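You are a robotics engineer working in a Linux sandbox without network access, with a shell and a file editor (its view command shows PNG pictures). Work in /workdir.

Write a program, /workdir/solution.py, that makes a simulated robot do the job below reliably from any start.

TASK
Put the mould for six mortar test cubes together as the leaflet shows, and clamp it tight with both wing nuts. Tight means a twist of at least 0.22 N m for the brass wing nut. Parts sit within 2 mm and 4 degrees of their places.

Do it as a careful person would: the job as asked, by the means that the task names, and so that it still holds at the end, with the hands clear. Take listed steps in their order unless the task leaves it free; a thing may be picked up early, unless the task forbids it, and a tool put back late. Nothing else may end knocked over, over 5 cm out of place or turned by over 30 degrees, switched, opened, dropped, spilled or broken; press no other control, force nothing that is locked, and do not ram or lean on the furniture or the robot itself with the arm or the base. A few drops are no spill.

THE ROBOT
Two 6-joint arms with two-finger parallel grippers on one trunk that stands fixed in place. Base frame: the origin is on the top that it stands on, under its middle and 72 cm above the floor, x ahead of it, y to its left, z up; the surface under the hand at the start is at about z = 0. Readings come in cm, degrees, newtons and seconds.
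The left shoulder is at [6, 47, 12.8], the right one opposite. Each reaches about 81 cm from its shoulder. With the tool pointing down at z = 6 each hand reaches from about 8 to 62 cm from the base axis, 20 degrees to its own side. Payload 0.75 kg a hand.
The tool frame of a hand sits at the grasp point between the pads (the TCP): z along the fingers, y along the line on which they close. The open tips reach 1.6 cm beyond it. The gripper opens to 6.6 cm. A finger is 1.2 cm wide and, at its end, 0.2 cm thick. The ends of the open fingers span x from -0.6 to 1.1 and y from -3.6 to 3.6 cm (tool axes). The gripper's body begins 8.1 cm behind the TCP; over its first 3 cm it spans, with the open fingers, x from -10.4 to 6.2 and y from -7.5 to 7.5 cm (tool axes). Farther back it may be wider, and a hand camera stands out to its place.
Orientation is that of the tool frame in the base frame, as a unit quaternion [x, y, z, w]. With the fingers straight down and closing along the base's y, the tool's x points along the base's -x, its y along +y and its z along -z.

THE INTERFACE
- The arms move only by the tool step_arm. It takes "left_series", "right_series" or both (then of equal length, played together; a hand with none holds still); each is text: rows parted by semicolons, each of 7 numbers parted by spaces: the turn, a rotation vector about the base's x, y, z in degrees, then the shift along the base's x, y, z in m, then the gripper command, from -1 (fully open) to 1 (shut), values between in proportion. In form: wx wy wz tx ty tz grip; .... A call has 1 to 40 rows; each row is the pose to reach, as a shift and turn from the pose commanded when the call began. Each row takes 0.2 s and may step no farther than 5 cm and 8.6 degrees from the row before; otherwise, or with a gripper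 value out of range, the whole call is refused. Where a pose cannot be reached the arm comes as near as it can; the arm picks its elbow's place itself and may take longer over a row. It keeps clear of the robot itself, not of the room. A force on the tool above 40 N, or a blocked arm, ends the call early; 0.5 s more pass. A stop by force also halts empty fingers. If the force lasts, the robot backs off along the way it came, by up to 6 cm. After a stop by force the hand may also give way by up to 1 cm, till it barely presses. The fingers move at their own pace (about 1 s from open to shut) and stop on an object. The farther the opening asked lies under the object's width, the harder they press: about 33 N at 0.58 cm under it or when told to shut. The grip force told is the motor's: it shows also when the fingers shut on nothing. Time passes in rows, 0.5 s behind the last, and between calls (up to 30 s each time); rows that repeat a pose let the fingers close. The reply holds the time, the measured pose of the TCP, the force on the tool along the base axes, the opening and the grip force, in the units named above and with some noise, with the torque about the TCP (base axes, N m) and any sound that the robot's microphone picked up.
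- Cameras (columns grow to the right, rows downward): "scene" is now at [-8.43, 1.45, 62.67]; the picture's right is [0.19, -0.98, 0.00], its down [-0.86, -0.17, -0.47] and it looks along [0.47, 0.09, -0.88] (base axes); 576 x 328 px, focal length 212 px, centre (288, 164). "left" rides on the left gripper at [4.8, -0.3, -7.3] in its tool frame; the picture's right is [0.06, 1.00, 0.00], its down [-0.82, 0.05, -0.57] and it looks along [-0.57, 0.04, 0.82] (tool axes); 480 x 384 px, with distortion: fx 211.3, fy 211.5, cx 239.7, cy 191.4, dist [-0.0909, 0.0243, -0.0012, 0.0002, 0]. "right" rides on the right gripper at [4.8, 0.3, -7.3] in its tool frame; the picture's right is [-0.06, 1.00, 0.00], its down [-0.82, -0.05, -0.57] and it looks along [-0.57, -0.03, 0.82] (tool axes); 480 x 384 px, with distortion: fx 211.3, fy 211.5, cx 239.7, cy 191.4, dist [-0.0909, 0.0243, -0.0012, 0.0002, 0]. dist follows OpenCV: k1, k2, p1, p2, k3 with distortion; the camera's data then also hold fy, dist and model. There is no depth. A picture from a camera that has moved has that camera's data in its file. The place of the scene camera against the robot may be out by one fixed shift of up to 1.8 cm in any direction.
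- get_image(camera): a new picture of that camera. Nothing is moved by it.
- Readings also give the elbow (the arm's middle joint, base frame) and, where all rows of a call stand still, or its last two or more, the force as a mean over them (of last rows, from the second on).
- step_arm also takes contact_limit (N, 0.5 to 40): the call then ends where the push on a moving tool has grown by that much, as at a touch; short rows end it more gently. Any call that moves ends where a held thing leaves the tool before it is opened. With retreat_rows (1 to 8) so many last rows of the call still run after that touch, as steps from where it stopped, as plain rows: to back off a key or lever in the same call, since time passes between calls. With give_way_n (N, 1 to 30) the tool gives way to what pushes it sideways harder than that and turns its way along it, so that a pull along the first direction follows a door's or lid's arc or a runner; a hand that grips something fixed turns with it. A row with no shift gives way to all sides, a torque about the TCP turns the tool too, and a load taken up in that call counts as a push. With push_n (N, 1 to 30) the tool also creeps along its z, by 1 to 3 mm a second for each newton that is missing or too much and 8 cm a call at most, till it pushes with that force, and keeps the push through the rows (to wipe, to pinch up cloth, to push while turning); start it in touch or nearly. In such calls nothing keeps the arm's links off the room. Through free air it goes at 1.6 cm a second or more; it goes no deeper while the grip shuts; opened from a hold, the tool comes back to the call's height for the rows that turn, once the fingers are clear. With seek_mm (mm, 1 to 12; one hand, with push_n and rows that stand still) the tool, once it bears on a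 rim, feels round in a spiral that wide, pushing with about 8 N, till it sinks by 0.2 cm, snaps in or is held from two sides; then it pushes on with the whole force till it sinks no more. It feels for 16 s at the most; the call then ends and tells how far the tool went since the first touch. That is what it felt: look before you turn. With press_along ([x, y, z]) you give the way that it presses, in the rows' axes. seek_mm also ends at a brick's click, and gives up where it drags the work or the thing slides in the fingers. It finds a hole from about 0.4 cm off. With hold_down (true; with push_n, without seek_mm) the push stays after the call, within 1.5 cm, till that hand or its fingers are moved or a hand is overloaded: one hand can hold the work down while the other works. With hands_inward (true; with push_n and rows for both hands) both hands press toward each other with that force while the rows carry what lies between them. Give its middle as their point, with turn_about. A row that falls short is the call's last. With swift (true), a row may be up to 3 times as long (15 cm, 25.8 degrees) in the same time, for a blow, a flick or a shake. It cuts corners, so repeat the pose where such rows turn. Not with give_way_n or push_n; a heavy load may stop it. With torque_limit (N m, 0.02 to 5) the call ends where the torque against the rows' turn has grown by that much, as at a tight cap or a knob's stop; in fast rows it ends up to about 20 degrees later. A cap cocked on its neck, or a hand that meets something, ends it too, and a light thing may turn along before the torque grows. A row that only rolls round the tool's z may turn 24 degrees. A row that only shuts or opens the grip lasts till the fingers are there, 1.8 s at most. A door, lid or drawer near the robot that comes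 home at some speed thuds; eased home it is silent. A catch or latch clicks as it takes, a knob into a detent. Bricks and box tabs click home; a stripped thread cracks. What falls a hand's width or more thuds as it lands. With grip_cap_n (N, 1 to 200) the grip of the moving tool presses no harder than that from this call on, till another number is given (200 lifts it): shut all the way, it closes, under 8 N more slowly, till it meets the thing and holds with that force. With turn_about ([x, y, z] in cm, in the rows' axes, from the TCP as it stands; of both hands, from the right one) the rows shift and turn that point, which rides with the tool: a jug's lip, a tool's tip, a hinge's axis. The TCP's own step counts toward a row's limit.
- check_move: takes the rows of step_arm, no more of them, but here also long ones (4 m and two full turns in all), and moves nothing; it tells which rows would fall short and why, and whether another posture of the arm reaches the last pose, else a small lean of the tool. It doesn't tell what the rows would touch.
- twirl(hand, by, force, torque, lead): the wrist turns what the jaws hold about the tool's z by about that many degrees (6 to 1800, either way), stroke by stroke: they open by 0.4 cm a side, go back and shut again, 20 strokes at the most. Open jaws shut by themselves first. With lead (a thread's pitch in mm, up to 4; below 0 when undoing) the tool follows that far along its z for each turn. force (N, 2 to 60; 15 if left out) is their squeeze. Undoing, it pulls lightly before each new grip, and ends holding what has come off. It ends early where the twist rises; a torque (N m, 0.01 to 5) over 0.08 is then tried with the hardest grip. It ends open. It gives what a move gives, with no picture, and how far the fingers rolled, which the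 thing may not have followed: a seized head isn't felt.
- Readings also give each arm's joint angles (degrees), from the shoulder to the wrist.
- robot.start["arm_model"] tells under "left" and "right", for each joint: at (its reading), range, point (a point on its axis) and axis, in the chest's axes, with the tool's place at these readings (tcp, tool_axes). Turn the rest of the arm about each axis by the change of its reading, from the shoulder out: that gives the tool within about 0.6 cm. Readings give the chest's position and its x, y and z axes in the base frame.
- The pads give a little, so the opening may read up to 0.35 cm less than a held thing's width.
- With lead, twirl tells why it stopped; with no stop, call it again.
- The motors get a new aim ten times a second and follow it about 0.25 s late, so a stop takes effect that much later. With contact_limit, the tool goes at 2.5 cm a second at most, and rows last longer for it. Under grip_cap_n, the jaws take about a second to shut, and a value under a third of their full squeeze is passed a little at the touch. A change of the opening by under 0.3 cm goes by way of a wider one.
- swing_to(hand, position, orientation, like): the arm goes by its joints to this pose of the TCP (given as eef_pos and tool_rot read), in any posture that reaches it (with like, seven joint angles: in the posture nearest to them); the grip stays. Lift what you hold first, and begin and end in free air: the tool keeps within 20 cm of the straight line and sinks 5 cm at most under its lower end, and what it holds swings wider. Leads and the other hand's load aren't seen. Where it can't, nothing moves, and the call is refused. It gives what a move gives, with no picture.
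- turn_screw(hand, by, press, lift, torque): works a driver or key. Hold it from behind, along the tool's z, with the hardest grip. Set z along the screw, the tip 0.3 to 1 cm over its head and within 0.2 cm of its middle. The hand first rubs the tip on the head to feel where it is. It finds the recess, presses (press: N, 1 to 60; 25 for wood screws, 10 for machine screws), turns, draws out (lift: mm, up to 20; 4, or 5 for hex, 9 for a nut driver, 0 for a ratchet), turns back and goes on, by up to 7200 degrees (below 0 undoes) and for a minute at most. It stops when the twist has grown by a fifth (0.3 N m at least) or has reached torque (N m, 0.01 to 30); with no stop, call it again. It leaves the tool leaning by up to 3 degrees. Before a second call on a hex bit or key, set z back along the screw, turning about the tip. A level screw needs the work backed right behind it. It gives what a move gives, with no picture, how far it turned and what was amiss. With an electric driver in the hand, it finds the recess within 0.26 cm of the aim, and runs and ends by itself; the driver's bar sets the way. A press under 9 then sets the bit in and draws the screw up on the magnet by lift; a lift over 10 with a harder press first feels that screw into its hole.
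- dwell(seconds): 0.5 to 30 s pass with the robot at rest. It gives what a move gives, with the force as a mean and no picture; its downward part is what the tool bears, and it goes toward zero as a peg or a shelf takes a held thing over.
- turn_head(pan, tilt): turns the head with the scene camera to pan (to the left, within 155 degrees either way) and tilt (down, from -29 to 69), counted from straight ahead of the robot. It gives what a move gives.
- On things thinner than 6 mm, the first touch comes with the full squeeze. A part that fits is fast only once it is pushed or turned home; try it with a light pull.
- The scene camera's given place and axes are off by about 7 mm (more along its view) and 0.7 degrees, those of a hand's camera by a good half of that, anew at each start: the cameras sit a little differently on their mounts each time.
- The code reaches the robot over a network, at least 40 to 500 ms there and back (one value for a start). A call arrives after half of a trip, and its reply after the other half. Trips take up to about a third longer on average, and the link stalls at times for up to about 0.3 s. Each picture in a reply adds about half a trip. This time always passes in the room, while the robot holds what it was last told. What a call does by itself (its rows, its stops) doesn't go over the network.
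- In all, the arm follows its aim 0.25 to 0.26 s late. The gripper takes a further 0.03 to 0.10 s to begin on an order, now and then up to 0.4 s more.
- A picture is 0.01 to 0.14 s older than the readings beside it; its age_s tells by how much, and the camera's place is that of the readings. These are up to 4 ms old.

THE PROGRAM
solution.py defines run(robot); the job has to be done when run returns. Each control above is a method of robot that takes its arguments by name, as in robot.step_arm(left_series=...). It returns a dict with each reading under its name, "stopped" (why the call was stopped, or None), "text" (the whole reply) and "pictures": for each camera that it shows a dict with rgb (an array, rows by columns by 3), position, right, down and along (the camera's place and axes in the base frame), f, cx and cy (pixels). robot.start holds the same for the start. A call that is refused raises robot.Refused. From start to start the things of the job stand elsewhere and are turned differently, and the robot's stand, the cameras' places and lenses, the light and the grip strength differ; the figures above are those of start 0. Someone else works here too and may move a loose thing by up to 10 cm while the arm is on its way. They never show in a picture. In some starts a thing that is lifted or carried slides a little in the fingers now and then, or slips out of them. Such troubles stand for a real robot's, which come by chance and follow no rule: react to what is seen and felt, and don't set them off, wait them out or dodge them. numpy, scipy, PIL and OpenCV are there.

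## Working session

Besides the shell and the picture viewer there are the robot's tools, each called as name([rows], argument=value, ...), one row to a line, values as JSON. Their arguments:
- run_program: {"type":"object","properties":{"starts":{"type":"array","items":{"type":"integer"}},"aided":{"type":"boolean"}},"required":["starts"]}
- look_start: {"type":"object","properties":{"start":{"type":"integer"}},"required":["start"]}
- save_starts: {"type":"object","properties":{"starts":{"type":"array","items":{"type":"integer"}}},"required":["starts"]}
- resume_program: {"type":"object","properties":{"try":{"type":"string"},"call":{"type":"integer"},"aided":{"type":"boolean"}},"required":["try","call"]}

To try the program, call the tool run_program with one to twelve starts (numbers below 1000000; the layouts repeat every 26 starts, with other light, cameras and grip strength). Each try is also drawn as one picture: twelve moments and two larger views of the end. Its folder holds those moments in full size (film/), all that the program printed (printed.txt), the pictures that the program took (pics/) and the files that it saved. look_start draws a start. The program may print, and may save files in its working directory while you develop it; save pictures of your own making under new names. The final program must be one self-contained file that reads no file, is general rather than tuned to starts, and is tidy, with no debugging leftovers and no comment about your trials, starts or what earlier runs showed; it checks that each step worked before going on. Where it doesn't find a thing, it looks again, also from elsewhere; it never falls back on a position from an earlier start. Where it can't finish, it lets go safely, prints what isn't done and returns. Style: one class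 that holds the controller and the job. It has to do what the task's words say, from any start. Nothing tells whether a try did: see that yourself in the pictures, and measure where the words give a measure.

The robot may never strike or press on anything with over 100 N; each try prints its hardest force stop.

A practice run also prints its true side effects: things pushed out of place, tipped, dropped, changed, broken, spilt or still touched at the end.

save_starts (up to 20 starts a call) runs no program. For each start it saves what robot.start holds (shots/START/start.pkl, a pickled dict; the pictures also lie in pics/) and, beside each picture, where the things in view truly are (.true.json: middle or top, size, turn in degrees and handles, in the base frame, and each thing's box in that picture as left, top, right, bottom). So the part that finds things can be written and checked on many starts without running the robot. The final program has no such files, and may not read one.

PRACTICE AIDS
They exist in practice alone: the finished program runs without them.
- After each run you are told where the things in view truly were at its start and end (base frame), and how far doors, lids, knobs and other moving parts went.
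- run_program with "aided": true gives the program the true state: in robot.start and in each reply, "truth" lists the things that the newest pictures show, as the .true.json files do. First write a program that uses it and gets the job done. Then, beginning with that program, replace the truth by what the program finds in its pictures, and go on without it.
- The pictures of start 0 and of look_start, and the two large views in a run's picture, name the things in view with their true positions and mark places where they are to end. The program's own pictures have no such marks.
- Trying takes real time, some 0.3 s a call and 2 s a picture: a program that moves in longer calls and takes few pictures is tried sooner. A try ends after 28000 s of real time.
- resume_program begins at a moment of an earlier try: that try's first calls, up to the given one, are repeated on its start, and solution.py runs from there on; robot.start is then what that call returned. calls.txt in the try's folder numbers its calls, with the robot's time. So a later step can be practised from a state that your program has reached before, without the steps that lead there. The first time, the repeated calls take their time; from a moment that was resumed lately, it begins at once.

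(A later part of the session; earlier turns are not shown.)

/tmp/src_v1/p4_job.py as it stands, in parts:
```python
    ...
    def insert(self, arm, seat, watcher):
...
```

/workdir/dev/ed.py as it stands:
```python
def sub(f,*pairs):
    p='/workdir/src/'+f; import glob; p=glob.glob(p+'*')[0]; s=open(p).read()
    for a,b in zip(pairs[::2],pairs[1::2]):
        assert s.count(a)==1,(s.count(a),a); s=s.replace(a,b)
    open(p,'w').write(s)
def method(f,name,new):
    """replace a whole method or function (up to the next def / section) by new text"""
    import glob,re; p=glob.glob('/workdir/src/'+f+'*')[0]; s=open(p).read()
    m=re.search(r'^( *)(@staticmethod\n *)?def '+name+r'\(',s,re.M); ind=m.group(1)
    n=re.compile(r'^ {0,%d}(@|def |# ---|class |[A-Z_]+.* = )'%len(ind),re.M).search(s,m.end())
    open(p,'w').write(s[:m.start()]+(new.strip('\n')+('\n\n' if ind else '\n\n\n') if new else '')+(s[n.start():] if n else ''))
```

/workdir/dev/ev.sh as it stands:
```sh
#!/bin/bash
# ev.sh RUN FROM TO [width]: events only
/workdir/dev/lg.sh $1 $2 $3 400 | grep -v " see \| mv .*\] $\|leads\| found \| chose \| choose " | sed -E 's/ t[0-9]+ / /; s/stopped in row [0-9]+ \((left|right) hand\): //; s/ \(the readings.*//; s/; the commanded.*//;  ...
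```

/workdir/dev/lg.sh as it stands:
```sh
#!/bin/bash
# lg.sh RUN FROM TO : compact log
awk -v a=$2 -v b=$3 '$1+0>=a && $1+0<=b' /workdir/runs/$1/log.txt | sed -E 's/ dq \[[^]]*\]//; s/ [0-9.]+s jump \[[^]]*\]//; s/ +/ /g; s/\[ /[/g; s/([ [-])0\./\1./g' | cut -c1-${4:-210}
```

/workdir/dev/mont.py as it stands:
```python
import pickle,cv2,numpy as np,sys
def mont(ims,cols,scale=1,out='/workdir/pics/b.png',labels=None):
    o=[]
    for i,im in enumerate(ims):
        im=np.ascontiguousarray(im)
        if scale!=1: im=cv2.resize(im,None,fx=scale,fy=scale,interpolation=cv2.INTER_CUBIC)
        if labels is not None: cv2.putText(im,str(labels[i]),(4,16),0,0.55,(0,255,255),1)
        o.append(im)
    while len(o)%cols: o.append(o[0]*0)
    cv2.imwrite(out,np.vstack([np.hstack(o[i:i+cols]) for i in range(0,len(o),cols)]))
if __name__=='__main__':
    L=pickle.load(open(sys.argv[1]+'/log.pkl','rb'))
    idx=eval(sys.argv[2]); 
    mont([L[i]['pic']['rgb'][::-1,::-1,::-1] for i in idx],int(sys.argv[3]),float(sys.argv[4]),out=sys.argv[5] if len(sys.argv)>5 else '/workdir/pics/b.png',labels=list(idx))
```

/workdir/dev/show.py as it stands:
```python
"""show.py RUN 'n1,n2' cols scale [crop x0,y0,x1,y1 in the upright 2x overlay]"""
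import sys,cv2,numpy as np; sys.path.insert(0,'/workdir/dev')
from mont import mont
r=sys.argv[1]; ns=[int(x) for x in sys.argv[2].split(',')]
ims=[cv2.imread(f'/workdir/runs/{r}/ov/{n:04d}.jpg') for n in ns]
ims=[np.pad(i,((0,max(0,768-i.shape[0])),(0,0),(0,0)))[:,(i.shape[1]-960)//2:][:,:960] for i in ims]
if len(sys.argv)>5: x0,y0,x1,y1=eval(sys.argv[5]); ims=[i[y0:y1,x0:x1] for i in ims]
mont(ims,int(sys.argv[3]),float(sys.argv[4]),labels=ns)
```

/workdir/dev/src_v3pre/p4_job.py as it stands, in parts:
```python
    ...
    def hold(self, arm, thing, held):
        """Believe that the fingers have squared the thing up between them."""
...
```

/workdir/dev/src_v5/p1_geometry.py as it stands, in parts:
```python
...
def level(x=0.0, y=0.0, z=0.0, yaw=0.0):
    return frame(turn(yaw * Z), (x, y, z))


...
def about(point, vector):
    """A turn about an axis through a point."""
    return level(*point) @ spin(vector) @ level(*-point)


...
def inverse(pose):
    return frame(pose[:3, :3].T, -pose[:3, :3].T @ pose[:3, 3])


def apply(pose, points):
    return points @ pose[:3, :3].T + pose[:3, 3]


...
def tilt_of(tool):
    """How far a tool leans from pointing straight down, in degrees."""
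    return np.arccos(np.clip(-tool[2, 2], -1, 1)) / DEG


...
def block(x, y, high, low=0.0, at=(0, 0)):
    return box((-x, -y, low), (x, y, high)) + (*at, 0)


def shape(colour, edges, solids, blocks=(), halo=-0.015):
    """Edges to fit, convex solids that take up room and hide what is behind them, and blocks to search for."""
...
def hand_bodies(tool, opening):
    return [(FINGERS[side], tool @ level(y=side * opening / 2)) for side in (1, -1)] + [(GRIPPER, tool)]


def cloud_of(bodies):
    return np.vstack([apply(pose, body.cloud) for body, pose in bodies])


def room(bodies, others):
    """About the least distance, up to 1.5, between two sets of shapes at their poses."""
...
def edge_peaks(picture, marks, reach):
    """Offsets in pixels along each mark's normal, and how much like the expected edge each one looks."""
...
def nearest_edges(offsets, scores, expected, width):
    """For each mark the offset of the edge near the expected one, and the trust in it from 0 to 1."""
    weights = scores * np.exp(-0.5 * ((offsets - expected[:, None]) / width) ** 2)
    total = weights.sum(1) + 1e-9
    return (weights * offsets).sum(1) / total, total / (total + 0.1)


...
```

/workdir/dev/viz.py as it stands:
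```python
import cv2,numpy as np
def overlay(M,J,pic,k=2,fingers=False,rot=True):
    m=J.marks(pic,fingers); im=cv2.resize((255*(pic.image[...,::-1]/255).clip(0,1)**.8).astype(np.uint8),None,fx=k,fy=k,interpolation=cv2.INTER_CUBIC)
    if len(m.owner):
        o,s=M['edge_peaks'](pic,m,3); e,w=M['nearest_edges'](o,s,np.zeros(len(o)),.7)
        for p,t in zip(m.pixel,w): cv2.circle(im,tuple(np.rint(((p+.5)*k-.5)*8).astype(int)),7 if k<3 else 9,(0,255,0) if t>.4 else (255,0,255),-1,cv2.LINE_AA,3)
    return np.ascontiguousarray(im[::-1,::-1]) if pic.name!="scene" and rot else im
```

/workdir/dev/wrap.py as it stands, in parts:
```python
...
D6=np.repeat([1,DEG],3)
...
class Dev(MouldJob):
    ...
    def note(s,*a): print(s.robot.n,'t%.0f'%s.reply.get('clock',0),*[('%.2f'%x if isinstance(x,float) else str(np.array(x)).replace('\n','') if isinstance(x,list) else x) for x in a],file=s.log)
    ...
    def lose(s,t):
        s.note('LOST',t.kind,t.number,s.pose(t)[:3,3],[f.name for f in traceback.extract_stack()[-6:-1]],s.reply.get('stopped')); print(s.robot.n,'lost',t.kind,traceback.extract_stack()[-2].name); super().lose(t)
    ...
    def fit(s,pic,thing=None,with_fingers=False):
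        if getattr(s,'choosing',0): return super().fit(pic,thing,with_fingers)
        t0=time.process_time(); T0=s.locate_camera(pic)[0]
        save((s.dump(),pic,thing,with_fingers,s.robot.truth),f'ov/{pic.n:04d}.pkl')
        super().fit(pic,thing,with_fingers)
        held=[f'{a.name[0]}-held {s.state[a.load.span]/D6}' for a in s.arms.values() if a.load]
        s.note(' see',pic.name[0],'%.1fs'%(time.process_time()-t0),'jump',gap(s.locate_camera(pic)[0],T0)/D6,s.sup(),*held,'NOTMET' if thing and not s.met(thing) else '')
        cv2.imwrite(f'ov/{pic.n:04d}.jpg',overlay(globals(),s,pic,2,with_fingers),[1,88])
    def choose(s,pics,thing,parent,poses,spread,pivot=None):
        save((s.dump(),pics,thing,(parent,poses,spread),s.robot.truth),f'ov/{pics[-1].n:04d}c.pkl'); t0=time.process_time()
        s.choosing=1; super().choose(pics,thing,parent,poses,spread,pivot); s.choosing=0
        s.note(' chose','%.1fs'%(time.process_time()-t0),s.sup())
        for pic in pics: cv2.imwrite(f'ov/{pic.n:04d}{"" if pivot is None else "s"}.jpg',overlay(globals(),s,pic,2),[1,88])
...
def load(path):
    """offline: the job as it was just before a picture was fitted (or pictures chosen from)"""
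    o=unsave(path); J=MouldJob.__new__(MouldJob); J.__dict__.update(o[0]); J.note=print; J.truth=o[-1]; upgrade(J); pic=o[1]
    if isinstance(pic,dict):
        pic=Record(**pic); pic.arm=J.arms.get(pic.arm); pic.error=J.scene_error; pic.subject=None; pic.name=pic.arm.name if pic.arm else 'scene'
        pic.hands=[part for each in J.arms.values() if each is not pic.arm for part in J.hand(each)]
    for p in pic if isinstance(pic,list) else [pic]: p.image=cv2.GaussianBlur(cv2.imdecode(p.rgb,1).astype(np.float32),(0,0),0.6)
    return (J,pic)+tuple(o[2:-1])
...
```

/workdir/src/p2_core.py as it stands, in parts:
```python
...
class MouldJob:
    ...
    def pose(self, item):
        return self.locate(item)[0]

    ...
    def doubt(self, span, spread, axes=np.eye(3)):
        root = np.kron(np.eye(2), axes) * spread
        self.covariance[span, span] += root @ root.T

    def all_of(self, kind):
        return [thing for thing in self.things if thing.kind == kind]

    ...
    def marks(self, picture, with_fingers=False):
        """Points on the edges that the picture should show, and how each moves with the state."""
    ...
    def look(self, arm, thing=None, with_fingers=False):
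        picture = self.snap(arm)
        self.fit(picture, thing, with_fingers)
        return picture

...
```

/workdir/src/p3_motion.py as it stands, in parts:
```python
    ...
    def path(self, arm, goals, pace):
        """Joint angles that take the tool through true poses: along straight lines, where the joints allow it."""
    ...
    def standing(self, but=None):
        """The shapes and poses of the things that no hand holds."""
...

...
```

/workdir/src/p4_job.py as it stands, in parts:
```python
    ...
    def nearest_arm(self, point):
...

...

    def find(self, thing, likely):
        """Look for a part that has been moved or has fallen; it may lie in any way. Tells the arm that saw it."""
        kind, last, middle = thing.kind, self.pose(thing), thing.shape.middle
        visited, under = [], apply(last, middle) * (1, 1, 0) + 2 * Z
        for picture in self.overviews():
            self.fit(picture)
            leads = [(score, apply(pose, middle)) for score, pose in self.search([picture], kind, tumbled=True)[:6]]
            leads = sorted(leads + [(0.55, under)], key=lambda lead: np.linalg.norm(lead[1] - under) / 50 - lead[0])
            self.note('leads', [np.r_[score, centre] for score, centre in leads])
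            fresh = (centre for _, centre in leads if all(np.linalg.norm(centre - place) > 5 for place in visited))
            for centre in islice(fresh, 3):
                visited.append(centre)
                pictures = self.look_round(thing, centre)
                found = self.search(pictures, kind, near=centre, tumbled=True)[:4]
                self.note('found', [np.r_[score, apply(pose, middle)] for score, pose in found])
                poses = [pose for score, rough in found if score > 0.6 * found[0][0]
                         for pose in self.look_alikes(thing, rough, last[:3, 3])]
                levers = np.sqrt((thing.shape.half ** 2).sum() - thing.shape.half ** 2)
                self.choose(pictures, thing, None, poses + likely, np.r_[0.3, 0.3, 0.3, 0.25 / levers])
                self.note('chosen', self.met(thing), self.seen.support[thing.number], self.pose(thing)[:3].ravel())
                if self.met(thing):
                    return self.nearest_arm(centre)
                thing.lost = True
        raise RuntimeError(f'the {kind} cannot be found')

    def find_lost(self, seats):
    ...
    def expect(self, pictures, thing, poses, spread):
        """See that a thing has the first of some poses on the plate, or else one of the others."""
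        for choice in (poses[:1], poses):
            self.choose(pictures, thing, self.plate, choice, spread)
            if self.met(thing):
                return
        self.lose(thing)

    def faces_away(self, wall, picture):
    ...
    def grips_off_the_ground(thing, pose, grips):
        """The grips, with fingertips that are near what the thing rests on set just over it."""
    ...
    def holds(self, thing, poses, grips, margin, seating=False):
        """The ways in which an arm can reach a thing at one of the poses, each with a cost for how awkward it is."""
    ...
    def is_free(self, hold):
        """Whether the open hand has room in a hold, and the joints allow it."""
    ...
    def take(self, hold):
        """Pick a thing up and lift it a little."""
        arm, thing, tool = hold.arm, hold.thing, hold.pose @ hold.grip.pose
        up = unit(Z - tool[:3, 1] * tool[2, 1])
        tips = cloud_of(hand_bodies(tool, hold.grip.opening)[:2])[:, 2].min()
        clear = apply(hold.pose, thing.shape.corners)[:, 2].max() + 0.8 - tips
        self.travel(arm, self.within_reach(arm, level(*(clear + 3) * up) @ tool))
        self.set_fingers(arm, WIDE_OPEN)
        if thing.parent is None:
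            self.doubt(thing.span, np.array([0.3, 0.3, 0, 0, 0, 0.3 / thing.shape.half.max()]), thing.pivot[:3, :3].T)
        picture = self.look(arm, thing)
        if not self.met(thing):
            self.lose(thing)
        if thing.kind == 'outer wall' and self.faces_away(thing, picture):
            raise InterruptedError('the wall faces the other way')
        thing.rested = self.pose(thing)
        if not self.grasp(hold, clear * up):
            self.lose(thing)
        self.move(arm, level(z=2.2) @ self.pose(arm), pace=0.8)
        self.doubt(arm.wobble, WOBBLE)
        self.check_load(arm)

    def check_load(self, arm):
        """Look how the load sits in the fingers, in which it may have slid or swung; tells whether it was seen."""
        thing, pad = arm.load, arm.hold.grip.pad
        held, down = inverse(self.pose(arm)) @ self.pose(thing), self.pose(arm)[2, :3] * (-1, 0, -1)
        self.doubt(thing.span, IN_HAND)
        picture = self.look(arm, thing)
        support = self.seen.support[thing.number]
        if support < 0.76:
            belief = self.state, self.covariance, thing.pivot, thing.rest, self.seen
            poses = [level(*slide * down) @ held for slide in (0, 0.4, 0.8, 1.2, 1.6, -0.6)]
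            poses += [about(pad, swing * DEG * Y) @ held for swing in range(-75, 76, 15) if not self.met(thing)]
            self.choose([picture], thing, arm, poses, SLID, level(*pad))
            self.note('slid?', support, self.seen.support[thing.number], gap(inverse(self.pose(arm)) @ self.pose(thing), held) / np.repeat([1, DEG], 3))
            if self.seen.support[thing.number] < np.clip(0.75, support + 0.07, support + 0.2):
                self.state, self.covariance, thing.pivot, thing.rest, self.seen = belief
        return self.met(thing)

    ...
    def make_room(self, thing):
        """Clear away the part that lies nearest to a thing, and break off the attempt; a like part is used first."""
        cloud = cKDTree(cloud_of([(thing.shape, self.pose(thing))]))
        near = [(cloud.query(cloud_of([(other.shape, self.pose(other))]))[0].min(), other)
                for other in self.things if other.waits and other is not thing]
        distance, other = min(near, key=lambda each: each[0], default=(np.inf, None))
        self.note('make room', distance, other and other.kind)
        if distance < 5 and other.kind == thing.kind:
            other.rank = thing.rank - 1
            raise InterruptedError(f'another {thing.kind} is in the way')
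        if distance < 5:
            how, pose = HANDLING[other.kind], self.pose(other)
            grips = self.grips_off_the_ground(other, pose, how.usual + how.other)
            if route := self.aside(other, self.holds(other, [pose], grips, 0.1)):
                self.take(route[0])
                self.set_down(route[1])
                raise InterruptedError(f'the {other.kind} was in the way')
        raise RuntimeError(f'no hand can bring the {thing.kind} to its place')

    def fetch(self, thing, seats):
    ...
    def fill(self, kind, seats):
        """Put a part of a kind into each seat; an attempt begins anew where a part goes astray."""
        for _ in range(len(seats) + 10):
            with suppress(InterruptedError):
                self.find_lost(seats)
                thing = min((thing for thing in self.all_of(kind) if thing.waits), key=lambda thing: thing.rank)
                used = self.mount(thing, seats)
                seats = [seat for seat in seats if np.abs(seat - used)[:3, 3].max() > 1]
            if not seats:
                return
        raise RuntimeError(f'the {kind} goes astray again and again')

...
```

```bash
cd /workdir; for r in 110:324 113:334; do s=${r%:*}; n=${r#*:}; echo == $s; dev/lg.sh 029_start$s $((n-9)) $n 200 | sed -E 's/ (pl0|mi10|ou1[12]|yo1[34]|nu1[56]):[0-9/]+//g'; dev/ev.sh 029_start$s $((n+1)) $((n+60)) 150 | head -12; done; grep -h "slid?" runs/029*/log.txt | awk '$5>$4+0.069' | cut -c1-120; grep -h "twists" runs/029*/log.txt | awk '{print $1, NF-5, $(NF-2), $(NF-1)}' | tr '\n' ';'; grep -h stroke runs/029*/log.txt | cut -d' ' -f3- | sort | uniq -c
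```

```text
== 110
315 t579 mv r 8 at [32.63 -13.12 5.21] err [.02 .09 .03 .14 -.37 .18] F [.70 .20 6.00] 
316 t579 see r pa2:91/14 pa3:91/12 pa6:68/18 pa8:83/113 pa9:86/67 
317 t581 mv r 2 at [32.56 -13.21 5.04] err [-.06 -.00 .01 -.11 .14 .02] F [-8.20 -6.40 2.50] 
318 t583 grip partition 5.42 [-.01 -.07 .01 .14 -.11 -.04]
319 t583 see r pa2:91/15 pa3:90/12 pa8:78/93 pa9:87/66 r-held [-.06 -.04 -.09 -1.06 -1.63 -.54] 
320 t586 mv r 7 at [32.57 -13.40 7.15] err [.03 -.13 -.06 .15 -.03 .17] F [.80 .70 -12.30] 
321 t586 see r pa2:71/25 pa8:85/122 pa9:90/23 r-held [-.21 -.02 -.10 -.67 2.30 -.33] 
322 t590 mv l 10 at [23.01 27.97 21.65] err [.01 -.03 -.34 .66 .55 -.12] F [-7.40 6.80 -7.90] 
324 t593 LOST partition 8 [32.66 -13.28 9.94] ['move' 'play' 'play' 'send' 'send'] None
340 chosen True .86 [1.00 .01 .01 32.49 -.01 1.00 -.01 -13.07 -.01 .01 1.00 .49]
341 plan partition right 24.24 5.50 .00 right 24.01 5.50 .00 True [24.77 11.99 1.01]
349 grip partition 5.41 [-.02 -.01 .09 .01 -.28 .17]
364 offset [-.03 -.08 5.07 -.11 -.02 .08]
366 slid? .68 .68 [-.00 .01 .02 -.29 .08 -.21]
366 lowered 4.10 [.06 .07 4.36 .19 -.01 .09]
368 slid? .65 .67 [-.14 .01 .80 -.23 5.55 -.13]
368 lowered 2.50 [.00 -.02 2.75 .21 -.15 .18]
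372 seated? partition [-.01 -.04 .00 .16 .08 -.19]
372 plan partition left 24.07 5.50 .00 left 23.97 5.50 .00 True [24.76 17.58 1.02]
383 grip partition 5.44 [-.13 .02 -.07 -.08 -.11 -.21]
== 113
325 t649 mv r 2 at [27.82 -22.25 5.13] err [.05 .08 .13 .02 -.27 -.05] F [6.80 5.90 .50] 
326 t651 mv r 2 at [27.72 -22.42 4.86] err [-.06 -.09 -.14 .10 -.08 -.05] F [-2.60 -.70 1.60] 
327 t652 mv r 2 at [27.71 -22.35 4.97] err [-.07 -.02 -.03 .00 .00 .13] F [-8.20 -9.60 -2.70] 
328 t654 grip partition 5.38 [-.02 -.07 -.03 .00 .00 .12]
329 t654 see r pa2:59/27 pa3:91/16 pa8:82/87 pa9:81/107 r-held [.04 -.02 -.03 -.50 -.57 .00] 
330 t657 mv r 7 at [27.76 -22.26 7.33] err [-.00 .00 .12 .03 .12 .02] F [-.70 -1.80 -11.40] 
331 t657 see r pa2:64/25 pa3:91/14 pa4:90/13 pa8:79/116 pa9:80/91 r-held [.04 -.02 -.02 -.04 -.68 .30] 
332 t661 mv l 10 at [23.13 28.00 21.99] err [.13 .00 -.01 .05 -.08 .08] F [-7.60 6.80 -8.60] 
334 t664 LOST partition 8 [27.87 -21.98 9.65] ['move' 'play' 'play' 'send' 'send'] None
349 chosen True .84 [-1.00 .01 -.06 30.09 .06 -.08 -.99 -22.47 -.02 -1.00 .08 1.60]
350 plan partition right 24.40 5.00 10 left 4.98 .60 10 True [16.60 3.04 1.00]
358 grip partition 4.93 [.00 -.04 .10 .08 .06 .20]
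375 grip partition .55 [-.09 -.02 .01 -.07 -.28 -.05]
384 slid? .69 .70 [-.24 -.01 -.43 .16 -3.18 -.26]
388 slid? .72 .73 [-.13 .02 .10 -.18 -1.34 .13]
393 offset [-.05 -.01 5.34 .13 .18 -.03]
144 t278 slid? 0.73 0.83 [-0.05  0.03  0.96 -0.25 -0.81  0.40]
249 t503 slid? 0.63 0.78 [ 0.65 -0.13  1.45  0.84 10.50  0.95]
660 16 0.64 0.62];812 18 0.64 0.68];721 19 0.63 0.62];862 20 0.67 0.71];709 19 0.63 0.61];910 12 0.72 0.75];631 22 0.87 0.75];793 19 0.68 0.67];635 21 0.78 0.73];823 17 0.67 0.63];617 20 0.71 0.73];799 20 0.75 0.79];605 17 0.69 0.65];756 18 0.66 0.66];659 19 0.78 0.67];832 18 0.69 0.62];    192 stroke False False
     16 stroke True False
```

```bash
cd /workdir; ls runs/029_start117/ov | awk '$1+0>=228 && $1+0<=240 || $1+0>=325' | tr '\n' ' '; python3 dev/show.py 029_start117 232,234,236,237 2 0.7; grep -n "'rack'" src/p1*; grep -n "def room" -A14 src/p1*; grep -n "def hand_bodies" -A10 src/p1*; grep -n "^FINGERS\|^GRIPPER\|^def finger" -A6 src/p1*
```

```text
0228.jpg 0228.pkl 0232.jpg 0232.pkl 0234.jpg 0234.pkl 0236.jpg 0236.pkl 0236c.pkl 0237.jpg 0237.pkl 0240.jpg 0240.pkl 0326.jpg 0326.pkl 0328.jpg 0328.pkl 0331.jpg 0332.jpg 0332c.pkl 270:SHAPES = {'plate': plate_shape(), 'rack': rack_shape(), 'partition': partition_shape(), 'yoke': yoke_shape(),
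287:def room(bodies, others):
288-    """About the least distance, up to 1.5, between two sets of shapes at their poses."""
289-    least = 1.5
290-    for solid, points in ((bodies, cloud_of(others)), (others, cloud_of(bodies))):
291-        for body, pose in solid:
292-            local = apply(inverse(pose), points)
293-            local = local[(np.abs(local - body.middle) < body.half + least).all(1)]
294-            heights = np.tensordot(local, body.planes[..., :3], (1, 2)) + body.planes[..., 3]
295-            least = heights.max(-1).min(initial=least)
296-    return least
297-
298-
299-# ---------------------------------------------------------------------------- pictures
300-
301-def camera_frame(data):
279:def hand_bodies(tool, opening):
280-    return [(FINGERS[side], tool @ level(y=side * opening / 2)) for side in (1, -1)] + [(GRIPPER, tool)]
281-
282-
283-def cloud_of(bodies):
284-    return np.vstack([apply(pose, body.cloud) for body, pose in bodies])
285-
286-
287-def room(bodies, others):
288-    """About the least distance, up to 1.5, between two sets of shapes at their poses."""
289-    least = 1.5
256:def finger_shape(side):
257-    """One finger in the tool's axes, with its pad at y = 0."""
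258-    mirror = np.array([1, side, 1])
259-    outlines = [((-0.195, 0.018, 1.35), (-2.139, 0.559, -4.0), (-1, -1, 0)),
260-                ((-0.15, -0.007, 1.518), (0.70, -0.008, 1.622), (0, 0, 1)),
261-                ((0.94, 0.323, 1.3), (1.792, 2.207, -3.0), (0.5, 1, 0))]
262-    edges = [edge(a * mirror, b * mirror, unit(out * mirror), -unit(out * mirror)) for a, b, out in outlines]
--
273:FINGERS = {side: finger_shape(side) for side in (1, -1)}
274:GRIPPER = shape('black', [], [box((-3.5, -7.5, -22), (6.2, 7.5, -8.1)), box((-10.4, -2.5, -20), (0, 2.5, -8.1)),
275-                              box((3.5, -2.2, -8.1), (6.2, 2.2, -7))])
276-TRUNK = shape('black', [], [block(4, 4, 30), block(6, 6, 13, at=(6, 47)), block(6, 6, 13, at=(6, -47))])
277-
278-
279-def hand_bodies(tool, opening):
280-    return [(FINGERS[side], tool @ level(y=side * opening / 2)) for side in (1, -1)] + [(GRIPPER, tool)]
```

View /workdir/pics/b.png

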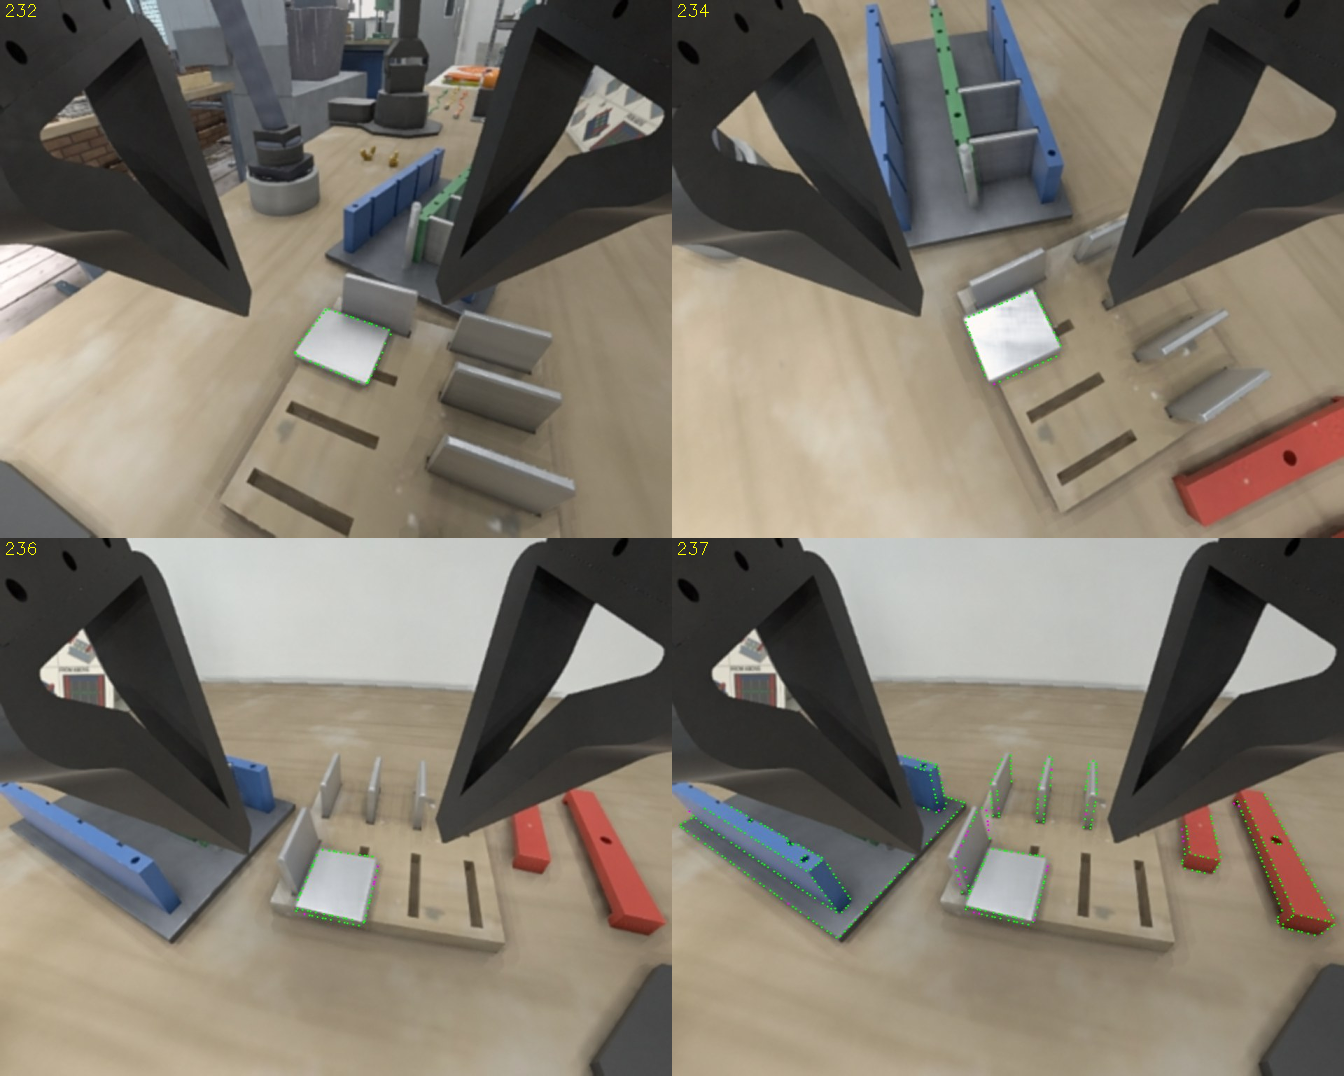

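```bash
cd /workdir; sed -n '/^def rack_shape/,/^$/p' src/p1*; cat > /tmp/t.py <<'EOF'
import sys; sys.path.insert(0,'/workdir/dev')
from wrap import *
J,pics,thing,a=load('/workdir/runs/029_start117/ov/0332c.pkl'); J.note=lambda *a:None
J.clear_of_base=lambda *a:True
t=J.things[4]; rack=J.all_of('rack')[0]
print(J.pose(t)[:3],apply(J.pose(t),t.shape.corners)[:,2].round(2),J.pose(rack)[:3])
how=HANDLING['partition']; every=how.usual+how.other
moved=list(J.grips_off_the_ground(t,J.pose(t),every))
for m in (.2,-.05):
    st=J.holds(t,[J.pose(t)],moved,m); print(m,len(st),sum(J.is_free(h) for h in st))
R=[]
for h in st:
    hand=hand_bodies(h.pose@h.grip.pose,h.grip.opening); R.append((room(hand,J.standing(but=t)),room(hand,[(t.shape,h.pose)]),h.grip.width,tilt_of(h.pose@h.grip.pose),cloud_of(hand[:2])[:,2].min()))
R=np.array(R); print(R[np.argsort(-R[:,0])][:12])
J,pics,thing,a=load('/workdir/runs/029_start117/ov/0236c.pkl'); J.note=print
for p in a[1]: print(p[:3].ravel())
J.choose(pics,thing,*a)
EOF
python3 /tmp/t.py
```

```text
def rack_shape():
    return shape('grey', [], [block(8, 8, 1.6)], [block(2.75, 0.3, 5.4, 1.6, at) for at in RACK_PLACES])

[[  1.00   0.00  -0.04  17.60]
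 [ -0.04   0.04  -1.00 -19.03]
 [ -0.00   1.00   0.04   1.74]] [1.44 1.62 2.04 2.22 1.44 1.62 2.04 2.22 1.56 1.75 1.91 2.10 1.56 1.75 1.91 2.10] [[  1.00   0.00  -0.00  23.22]
 [ -0.00   1.00  -0.00 -24.98]
 [  0.00   0.00   1.00  -0.00]]
0.2 89 0
-0.05 89 0
[[-0.09  0.55  5.50 12.86  1.50]
 [-0.09  0.55  5.50 17.86  1.50]
 [-0.09  0.55  5.50 12.86  1.50]
 [-0.09  0.55  5.50 22.86  1.50]
 [-0.09  0.55  5.50 17.86  1.50]
 [-0.09  0.55  5.50 27.86  1.50]
 [-0.09  0.55  5.50 22.86  1.50]
 [-0.09  0.55  5.50 32.86  1.50]
 [-0.09  0.55  5.50 27.86  1.50]
 [-0.09  0.55  5.50 37.86  1.50]
 [-0.09  0.55  5.50 32.86  1.50]
 [-0.09  0.55  5.50 42.86  1.50]]
[ -0.99  -0.09  -0.11  17.84   0.13  -0.33  -0.93 -19.47   0.05  -0.94   0.34   0.84]
[ -0.11   0.09  -0.99  20.05  -0.93   0.33   0.13 -22.13   0.34   0.94   0.05   1.57]
[  0.99   0.09  -0.11  17.84  -0.13   0.33  -0.93 -19.47  -0.05   0.94   0.34   0.84]
[  0.11  -0.09  -0.99  20.05   0.93  -0.33   0.13 -22.13  -0.34  -0.94   0.05   1.57]
[  0.94  -0.25  -0.22  17.98  -0.11   0.40  -0.91 -19.80   0.32   0.88   0.35   1.27]
[  0.22  -0.25   0.94  15.08   0.91   0.40  -0.11 -21.81  -0.35   0.88   0.32   1.36]
[ -0.94   0.25  -0.22  17.98   0.11  -0.40  -0.91 -19.80  -0.32  -0.88   0.35   1.27]
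[ -0.22   0.25   0.94  15.08  -0.91  -0.40  -0.11 -21.81   0.35  -0.88   0.32   1.36]
[  0.97  -0.18  -0.16  18.24  -0.15   0.12  -0.98 -19.17   0.19   0.98   0.09   0.97]
[  0.16  -0.18   0.97  15.40   0.98   0.12  -0.15 -21.26  -0.09   0.98   0.19   0.71]
[ -0.97   0.18  -0.16  18.24   0.15  -0.12  -0.98 -19.17  -0.19  -0.98   0.09   0.97]
[ -0.16   0.18   0.97  15.40  -0.98  -0.12  -0.15 -21.26   0.09  -0.98   0.19   0.71]
[ -0.93  -0.36   0.12  17.50   0.03  -0.40  -0.92 -19.75   0.38  -0.84   0.38   1.64]
[  0.12   0.36  -0.93  20.12  -0.92   0.40   0.03 -22.12   0.38   0.84   0.38   1.65]
[  0.93   0.36   0.12  17.50  -0.03   0.40  -0.92 -19.75  -0.38   0.84   0.38   1.64]
[ -0.12  -0.36  -0.93  20.12   0.92  -0.40   0.03 -22.12  -0.38  -0.84   0.38   1.65]
[  1.00  -0.00  -0.00  18.93   0.00   1.00   0.00 -22.89   0.00  -0.00   1.00   0.40]
[ 0.97  0.24  0.00 26.10 -0.24  0.97  0.00  2.16 -0.00 -0.00  1.00  1.01]
[-0.97 -0.24  0.00 26.10  0.24 -0.97  0.00  2.16  0.00  0.00  1.00  1.01]
[ 0.97  0.24  0.00 27.46 -0.24  0.97  0.00  7.59 -0.00 -0.00  1.00  1.01]
[-0.97 -0.24  0.00 27.46  0.24 -0.97  0.00  7.59  0.00  0.00  1.00  1.01]
choose partition [57 26 60 40 62 36 62 34 37 26 58 19 49 31 29 37 -4 -1  3 -6 -7]
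```

```bash
cd /workdir; grep -n "RACK_FLOOR\|PLATE_TOP =\|PLATE_TOP," src/p1* | head; cat > /tmp/e.py <<'EOF'
from ed import *
method('p2','choose','''
    def choose(self, pictures, thing, parent, poses, spread, pivot=None, needed=0):
        """Believe that the thing has that one of the poses which fits the pictures best, if as well as needed."""
        state, covariance = self.state, self.covariance
        outcomes = [(-np.inf, state, covariance, thing.pivot, thing.rest, self.seen)]
        for pose in poses:
            self.state, self.covariance, seen = state.copy(), covariance.copy(), []
            self.put(thing, parent, pose, spread, pose @ level(*thing.shape.middle) if pivot is None else pivot)
            for picture in pictures:
                self.fit(picture)
                seen.append(self.seen)
            shown = sum(each.shown for each in seen)
            support = sum(each.support * each.shown for each in seen) / shown.clip(1)
            outcomes.append(((shown * (support - 0.45))[self.kin(thing)].sum(), self.state, self.covariance,
                             thing.pivot, thing.rest, Record(shown=shown, support=support)))
        best = max(outcomes, key=lambda outcome: outcome[0])
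        self.note('choose', thing.kind, np.array([outcome[0] for outcome in outcomes[1:]]).round().astype(int), best[-1].support[thing.number], float(needed))
        best = best if best[-1].support[thing.number] >= needed else outcomes[0]
        _, self.state, self.covariance, thing.pivot, thing.rest, self.seen = best
''')
method('p4','check_load','''
    def check_load(self, arm):
        """Look how the load sits in the fingers, in which it may have slid or swung; tells whether it was seen."""
        thing, pad = arm.load, arm.hold.grip.pad
        held, down = inverse(self.pose(arm)) @ self.pose(thing), self.pose(arm)[2, :3] * (-1, 0, -1)
        self.doubt(thing.span, IN_HAND)
        picture = self.look(arm, thing)
        support = self.seen.support[thing.number]
        if support < 0.76:
            poses = [level(*slide * down) @ held for slide in (0, 0.4, 0.8, 1.2, 1.6, -0.6)]
            poses += [about(pad, swing * DEG * Y) @ held for swing in range(-75, 76, 15) if not self.met(thing)]
            self.choose([picture], thing, arm, poses, SLID, level(*pad), np.clip(0.75, support + 0.07, support + 0.2))
            self.note('slid?', support, self.seen.support[thing.number], gap(inverse(self.pose(arm)) @ self.pose(thing), held) / np.repeat([1, DEG], 3))
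        return self.met(thing)
''')
sub('p4',"""    def find(self, thing, likely):""",'''    def lay_flat(self, pictures, thing):
        """Believe that a thing lies flat on the table, the base or the rack, if the pictures allow it."""
        pose = self.pose(thing)
        centre, up = apply(pose, thing.shape.middle), max(np.r_[pose[:3, :3].T, -pose[:3, :3].T], key=Z.dot)
        flat = about(centre, np.cross(up, Z)) @ pose
        lowest = apply(flat, thing.shape.corners)[:, 2].min()
        for floor in (0, PLATE_TOP, RACK_TOP):
            if up[2] > np.cos(12 * DEG) and abs(lowest - floor) < 0.3:
                self.choose(pictures, thing, None, [level(z=floor - lowest) @ flat], ON_TABLE / 3, level(*centre),
                            self.seen.support[thing.number] - 0.04)

    def find(self, thing, likely):''',
"""                if self.met(thing):
                    return self.nearest_arm(centre)
""","""                if self.met(thing):
                    self.lay_flat(pictures, thing)
                    self.note('flat?', self.seen.support[thing.number], self.pose(thing)[:3].ravel())
                    return self.nearest_arm(centre)
""",
"        raise RuntimeError(f'no hand can bring the {thing.kind} to its place')\n","        self.lose(thing)\n",
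'''"""Clear away the part that lies nearest to a thing, and break off the attempt; a like part is used first."""''',
'''"""For a thing that no hand can take: use or clear away the part nearest to it, or else look at it anew."""''',
"range(len(seats) + 10)","range(len(seats) + 14)",
"raise RuntimeError(f'the {kind} goes astray again and again')","raise RuntimeError(f'no {kind} gets into its place, after many attempts')")
EOF
PYTHONPATH=dev python3 /tmp/e.py; sed -i 's/def choose(s,pics,thing,parent,poses,spread,pivot=None):/def choose(s,pics,thing,parent,poses,spread,pivot=None,needed=0):/; s/super().choose(pics,thing,parent,poses,spread,pivot);/super().choose(pics,thing,parent,poses,spread,pivot,needed);/' dev/wrap.py; sed -i "s/f'ov\/{pics\[-1\].n:04d}c.pkl'/f'ov\/{pics[-1].n:04d}{\"c\" if pivot is None else \"s\"}.pkl'/" dev/wrap.py; grep -n "c.pkl\|\.pkl'); t0" dev/wrap.py | cut -c1-200
```

```text
186:PLATE_TOP, WALL_HEIGHT, STUD_TOP, PIN_TOP = 1.0, 5.0, 8.1, 2.6
190:RACK_FLOOR = 0.4
89:        save((s.dump(),pics,thing,(parent,poses,spread),s.robot.truth),f'ov/{pics[-1].n:04d}{"c" if pivot is None else "s"}.pkl'); t0=time.process_time()
```

```bash
cd /workdir; cat > /tmp/e.py <<'EOF'
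from ed import *
sub('p1',"RACK_FLOOR = 0.4","RACK_FLOOR, RACK_TOP = 0.4, 1.6","[block(8, 8, 1.6)], [block(2.75, 0.3, 5.4, 1.6, at) for at in RACK_PLACES])","[block(8, 8, RACK_TOP)], [block(2.75, 0.3, 5.4, RACK_TOP, at) for at in RACK_PLACES])")
EOF
PYTHONPATH=dev python3 /tmp/e.py; cat > /tmp/t.py <<'EOF'
import sys,re; sys.path.insert(0,'/workdir/dev')
from wrap import *
L=[]
for f in sorted(glob.glob('/workdir/runs/02[789]*/log.txt')):
    for l in open(f):
        if ' chosen True' in l and 'start30' not in f and 'start38' not in f: L.append((f[:-8],int(l.split()[0])))
for d,n in L[int(sys.argv[1])::2]:
    J,pics,thing,a=load(f'{d}/ov/{n:04d}c.pkl'); J.note=lambda *a:None
    if thing.kind=='nut' and len(a[1])>30: continue
    J.choose(pics,thing,*a); s=J.seen.support[thing.number]; p=J.pose(thing); c=apply(p,thing.shape.middle)
    T=[x for x in J.truth if thing.kind.split()[-1] in x['name']]; x=min(T,key=lambda x:np.linalg.norm(x['centre']-c)) if T else dict(centre=0,tilt=0)
    J.lay_flat(pics,thing); q=J.pose(thing); tl=lambda p:np.degrees(np.arccos(np.abs(p[2,:3]).max().clip(0,1)))
    print(d[14:],n,thing.kind,'true',x['centre'],x['tilt'],'| %.2f z%.2f t%.1f -> %.2f z%.2f t%.1f'%(s,c[2],tl(p),J.seen.support[thing.number],apply(q,thing.shape.middle)[2],tl(q)),flush=True)
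EOF
(timeout 560 python3 /tmp/t.py 0 > /tmp/o0 & timeout 560 python3 /tmp/t.py 1 > /tmp/o1; wait) 2>&1 | tail; sort /tmp/o0 /tmp/o1
```

```text
027_start15 284 partition true [27.8, -16.3, 2.9] 0 | 0.82 z3.02 t2.3 -> 0.82 z3.02 t2.3
027_start27 53 middle wall true [27.7, 32.8, 2.5] 0 | 0.86 z2.55 t0.4 -> 0.85 z2.50 t0.0
027_start29 448 yoke true [34.2, -33.9, 0.9] 0 | 0.86 z0.85 t1.1 -> 0.85 z0.90 t0.0
027_start29 84 outer wall true [37.3, 28.5, 2.5] 0 | 0.86 z2.55 t0.6 -> 0.85 z2.50 t0.0
027_start31 179 partition true [24.0, -31.0, 2.9] 9 | 0.76 z3.17 t5.1 -> 0.76 z3.17 t5.1
027_start31 508 yoke true [33.8, -40.1, 0.9] 0 | 0.88 z1.02 t0.9 -> 0.87 z0.90 t0.0
027_start31 84 outer wall true [30.6, 22.3, 3.1] 3 | 0.87 z3.12 t2.9 -> 0.87 z3.12 t2.9
027_start34 451 yoke true [25.2, -18.6, 2.1] 3 | 0.84 z2.04 t3.1 -> 0.80 z1.90 t0.0
027_start34 53 middle wall true [32.2, 24.7, 3.1] 3 | 0.86 z3.07 t3.5 -> 0.86 z3.07 t3.5
027_start37 153 partition true [23.2, -14.3, 4.1] 0 | 0.78 z3.62 t3.4 -> 0.75 z3.50 t0.0
028_start14 158 partition true [25.4, -34.3, 1.3] 117 | 0.88 z1.26 t29.4 -> 0.88 z1.26 t29.4
028_start14 340 partition true [32.5, 2.7, 6.3] 90 | 0.54 z5.75 t17.5 -> 0.54 z5.75 t17.5
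028_start18 334 partition true [32.6, -31.4, 2.9] 0 | 0.86 z2.89 t1.1 -> 0.86 z2.89 t1.1
028_start18 87 outer wall true [30.3, 31.2, 2.5] 0 | 0.84 z2.50 t0.1 -> 0.84 z2.50 t0.0
028_start18 99 outer wall true [25.2, 28.1, 2.5] 0 | 0.88 z2.53 t0.2 -> 0.88 z2.50 t0.0
028_start19 155 partition true [18.1, -19.8, 3.2] 54 | 0.72 z3.73 t39.6 -> 0.72 z3.73 t39.6
028_start19 191 partition true [18.8, -19.1, 3.7] 38 | 0.77 z3.86 t40.7 -> 0.77 z3.86 t40.7
028_start19 203 partition true [19.2, -22.4, 2.9] 9 | 0.80 z3.04 t5.1 -> 0.80 z3.04 t5.1
028_start19 340 partition true [19.2, -17.6, 2.9] 9 | 0.71 z2.97 t6.5 -> 0.71 z2.97 t6.5
028_start20 161 partition true [19.2, -31.3, 2.9] 0 | 0.84 z2.92 t2.1 -> 0.84 z2.92 t2.1
028_start20 489 yoke true [18.2, -39.6, 0.9] 0 | 0.82 z0.92 t0.2 -> 0.82 z0.90 t0.0
028_start31 241 partition true [24.2, -31.3, 2.9] 0 | 0.79 z3.01 t2.5 -> 0.79 z3.01 t2.5
028_start31 87 outer wall true [23.0, 29.7, 0.6] 90 | 0.86 z0.77 t0.9 -> 0.86 z0.77 t0.9
028_start31 99 outer wall true [28.4, 22.4, 2.0] 90 | 0.87 z2.12 t6.5 -> 0.87 z2.12 t6.5
029_start110 340 partition true [32.6, -13.0, 2.9] 0 | 0.86 z2.99 t0.9 -> 0.86 z2.99 t0.9
029_start110 423 yoke true [36.9, -31.6, 0.9] 0 | 0.88 z0.86 t0.5 -> 0.88 z0.90 t0.0
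029_start113 349 partition true [29.9, -25.4, 1.9] 90 | 0.84 z1.79 t4.5 -> 0.84 z1.79 t4.5
029_start113 453 yoke true [29.3, -52.1, 0.9] 0 | 0.88 z0.91 t0.7 -> 0.88 z0.90 t0.0
029_start117 236 partition true [17.8, -21.6, 1.9] 90 | 0.84 z1.87 t6.2 -> 0.84 z1.87 t6.2
029_start129 411 yoke true [30.4, -44.1, 0.9] 0 | 0.86 z0.92 t0.6 -> 0.86 z0.90 t0.0
```

```bash
cd /workdir; cat > /tmp/t.py <<'EOF'
import sys,re; sys.path.insert(0,'/workdir/dev')
from wrap import *
rows=[]
for d,n in (('029_start117',236),('029_start113',349)):
    J,pics,thing,a=load(f'/workdir/runs/{d}/ov/{n:04d}c.pkl'); J.note=lambda *a:None
    J.choose(pics,thing,*a); J.note=print
    def ims():
        out=[]
        for p in pics:
            im=cv2.imdecode(p.rgb,1)[:,:,::-1]; m=J.marks(p); c=m.pixel.mean(0); x,y=(c-50).clip(0,(380,284)).astype(int)
            im=cv2.resize(im[y:y+100,x:x+100],None,fx=4,fy=4,interpolation=cv2.INTER_CUBIC).copy()
            tr=nearest_edges(*edge_peaks(p,m,4),np.zeros(len(m.owner)),.8)[1]
            for q,t in zip(m.pixel,tr): cv2.circle(im,tuple(((q-(x,y)+.5)*4).astype(int)),1,(0,255,0) if t>.5 else (255,0,255),-1)
            out.append(im)
        rows.append(np.hstack(out))
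    ims(); print(J.seen.support[thing.number],J.pose(thing)[:3].ravel())
    J.seen.support=J.seen.support*0; J.lay_flat(pics,thing); ims(); print(J.pose(thing)[:3].ravel(),[J.state[p.error]/D6 for p in pics])
cv2.imwrite('/workdir/pics/b.png',np.vstack(rows))
EOF
python3 /tmp/t.py; sed -n '/^def partition_shape/,/^$/p' src/p1*
```

```text
0.8390292844780427 [  1.00  -0.03  -0.07  17.74  -0.07   0.11  -0.99 -19.09   0.03   0.99   0.10   1.62]
choose partition [59] 0.7946635761682159 -0.04
[  1.00  -0.00  -0.05  17.67  -0.05   0.00  -1.00 -19.11   0.00   1.00   0.00   1.90] [array([ 0.02, -0.03, -0.12,  0.09,  0.02,  0.02]), array([ 0.03,  0.08,  0.01, -0.19,  0.05,  0.04]), array([-0.00,  0.02, -0.06, -0.04, -0.00, -0.03])]
0.8435643270803799 [ -1.00   0.01  -0.06  30.09   0.06  -0.08  -0.99 -22.47  -0.02  -1.00   0.08   1.60]
choose partition [64] 0.786801040139824 -0.04
[ -1.00   0.00  -0.06  30.06   0.06  -0.00  -1.00 -22.66  -0.00  -1.00   0.00   1.90] [array([-0.01,  0.00, -0.13, -0.10, -0.05,  0.07]), array([ 0.01,  0.06, -0.10, -0.06,  0.01,  0.04]), array([ 0.07,  0.01, -0.05, -0.02,  0.17, -0.11])]
def partition_shape():
    """A slab whose top and foot are chamfered all round."""
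    chamfer, edges = 0.125, []
    corners = np.c_[rectangle(2.75, 0.3), np.zeros(4)]
    inner = corners - chamfer * np.sign(corners)
    for i, (out, last_out) in enumerate(((-X, Y), (-Y, -X), (X, -Y), (Y, X))):
        edges.append(edge(corners[i - 1] + chamfer * Z, corners[i - 1] + (5 - chamfer) * Z, out, last_out))
        for up, end in ((Z, 5 * Z), (-Z, 0 * Z)):
            edges.append(edge(inner[i - 1] + end, inner[i] + end, up, unit(up + out)))
            edges.append(edge(corners[i - 1] + end - chamfer * up, corners[i] + end - chamfer * up, out, unit(up + out)))
    solid = np.vstack([block(2.75, 0.3, 5 - chamfer, chamfer), block(2.75 - chamfer, 0.3 - chamfer, 5)])
    return shape('shiny', edges, [solid], [block(2.75, 0.3, 5.0)])
```

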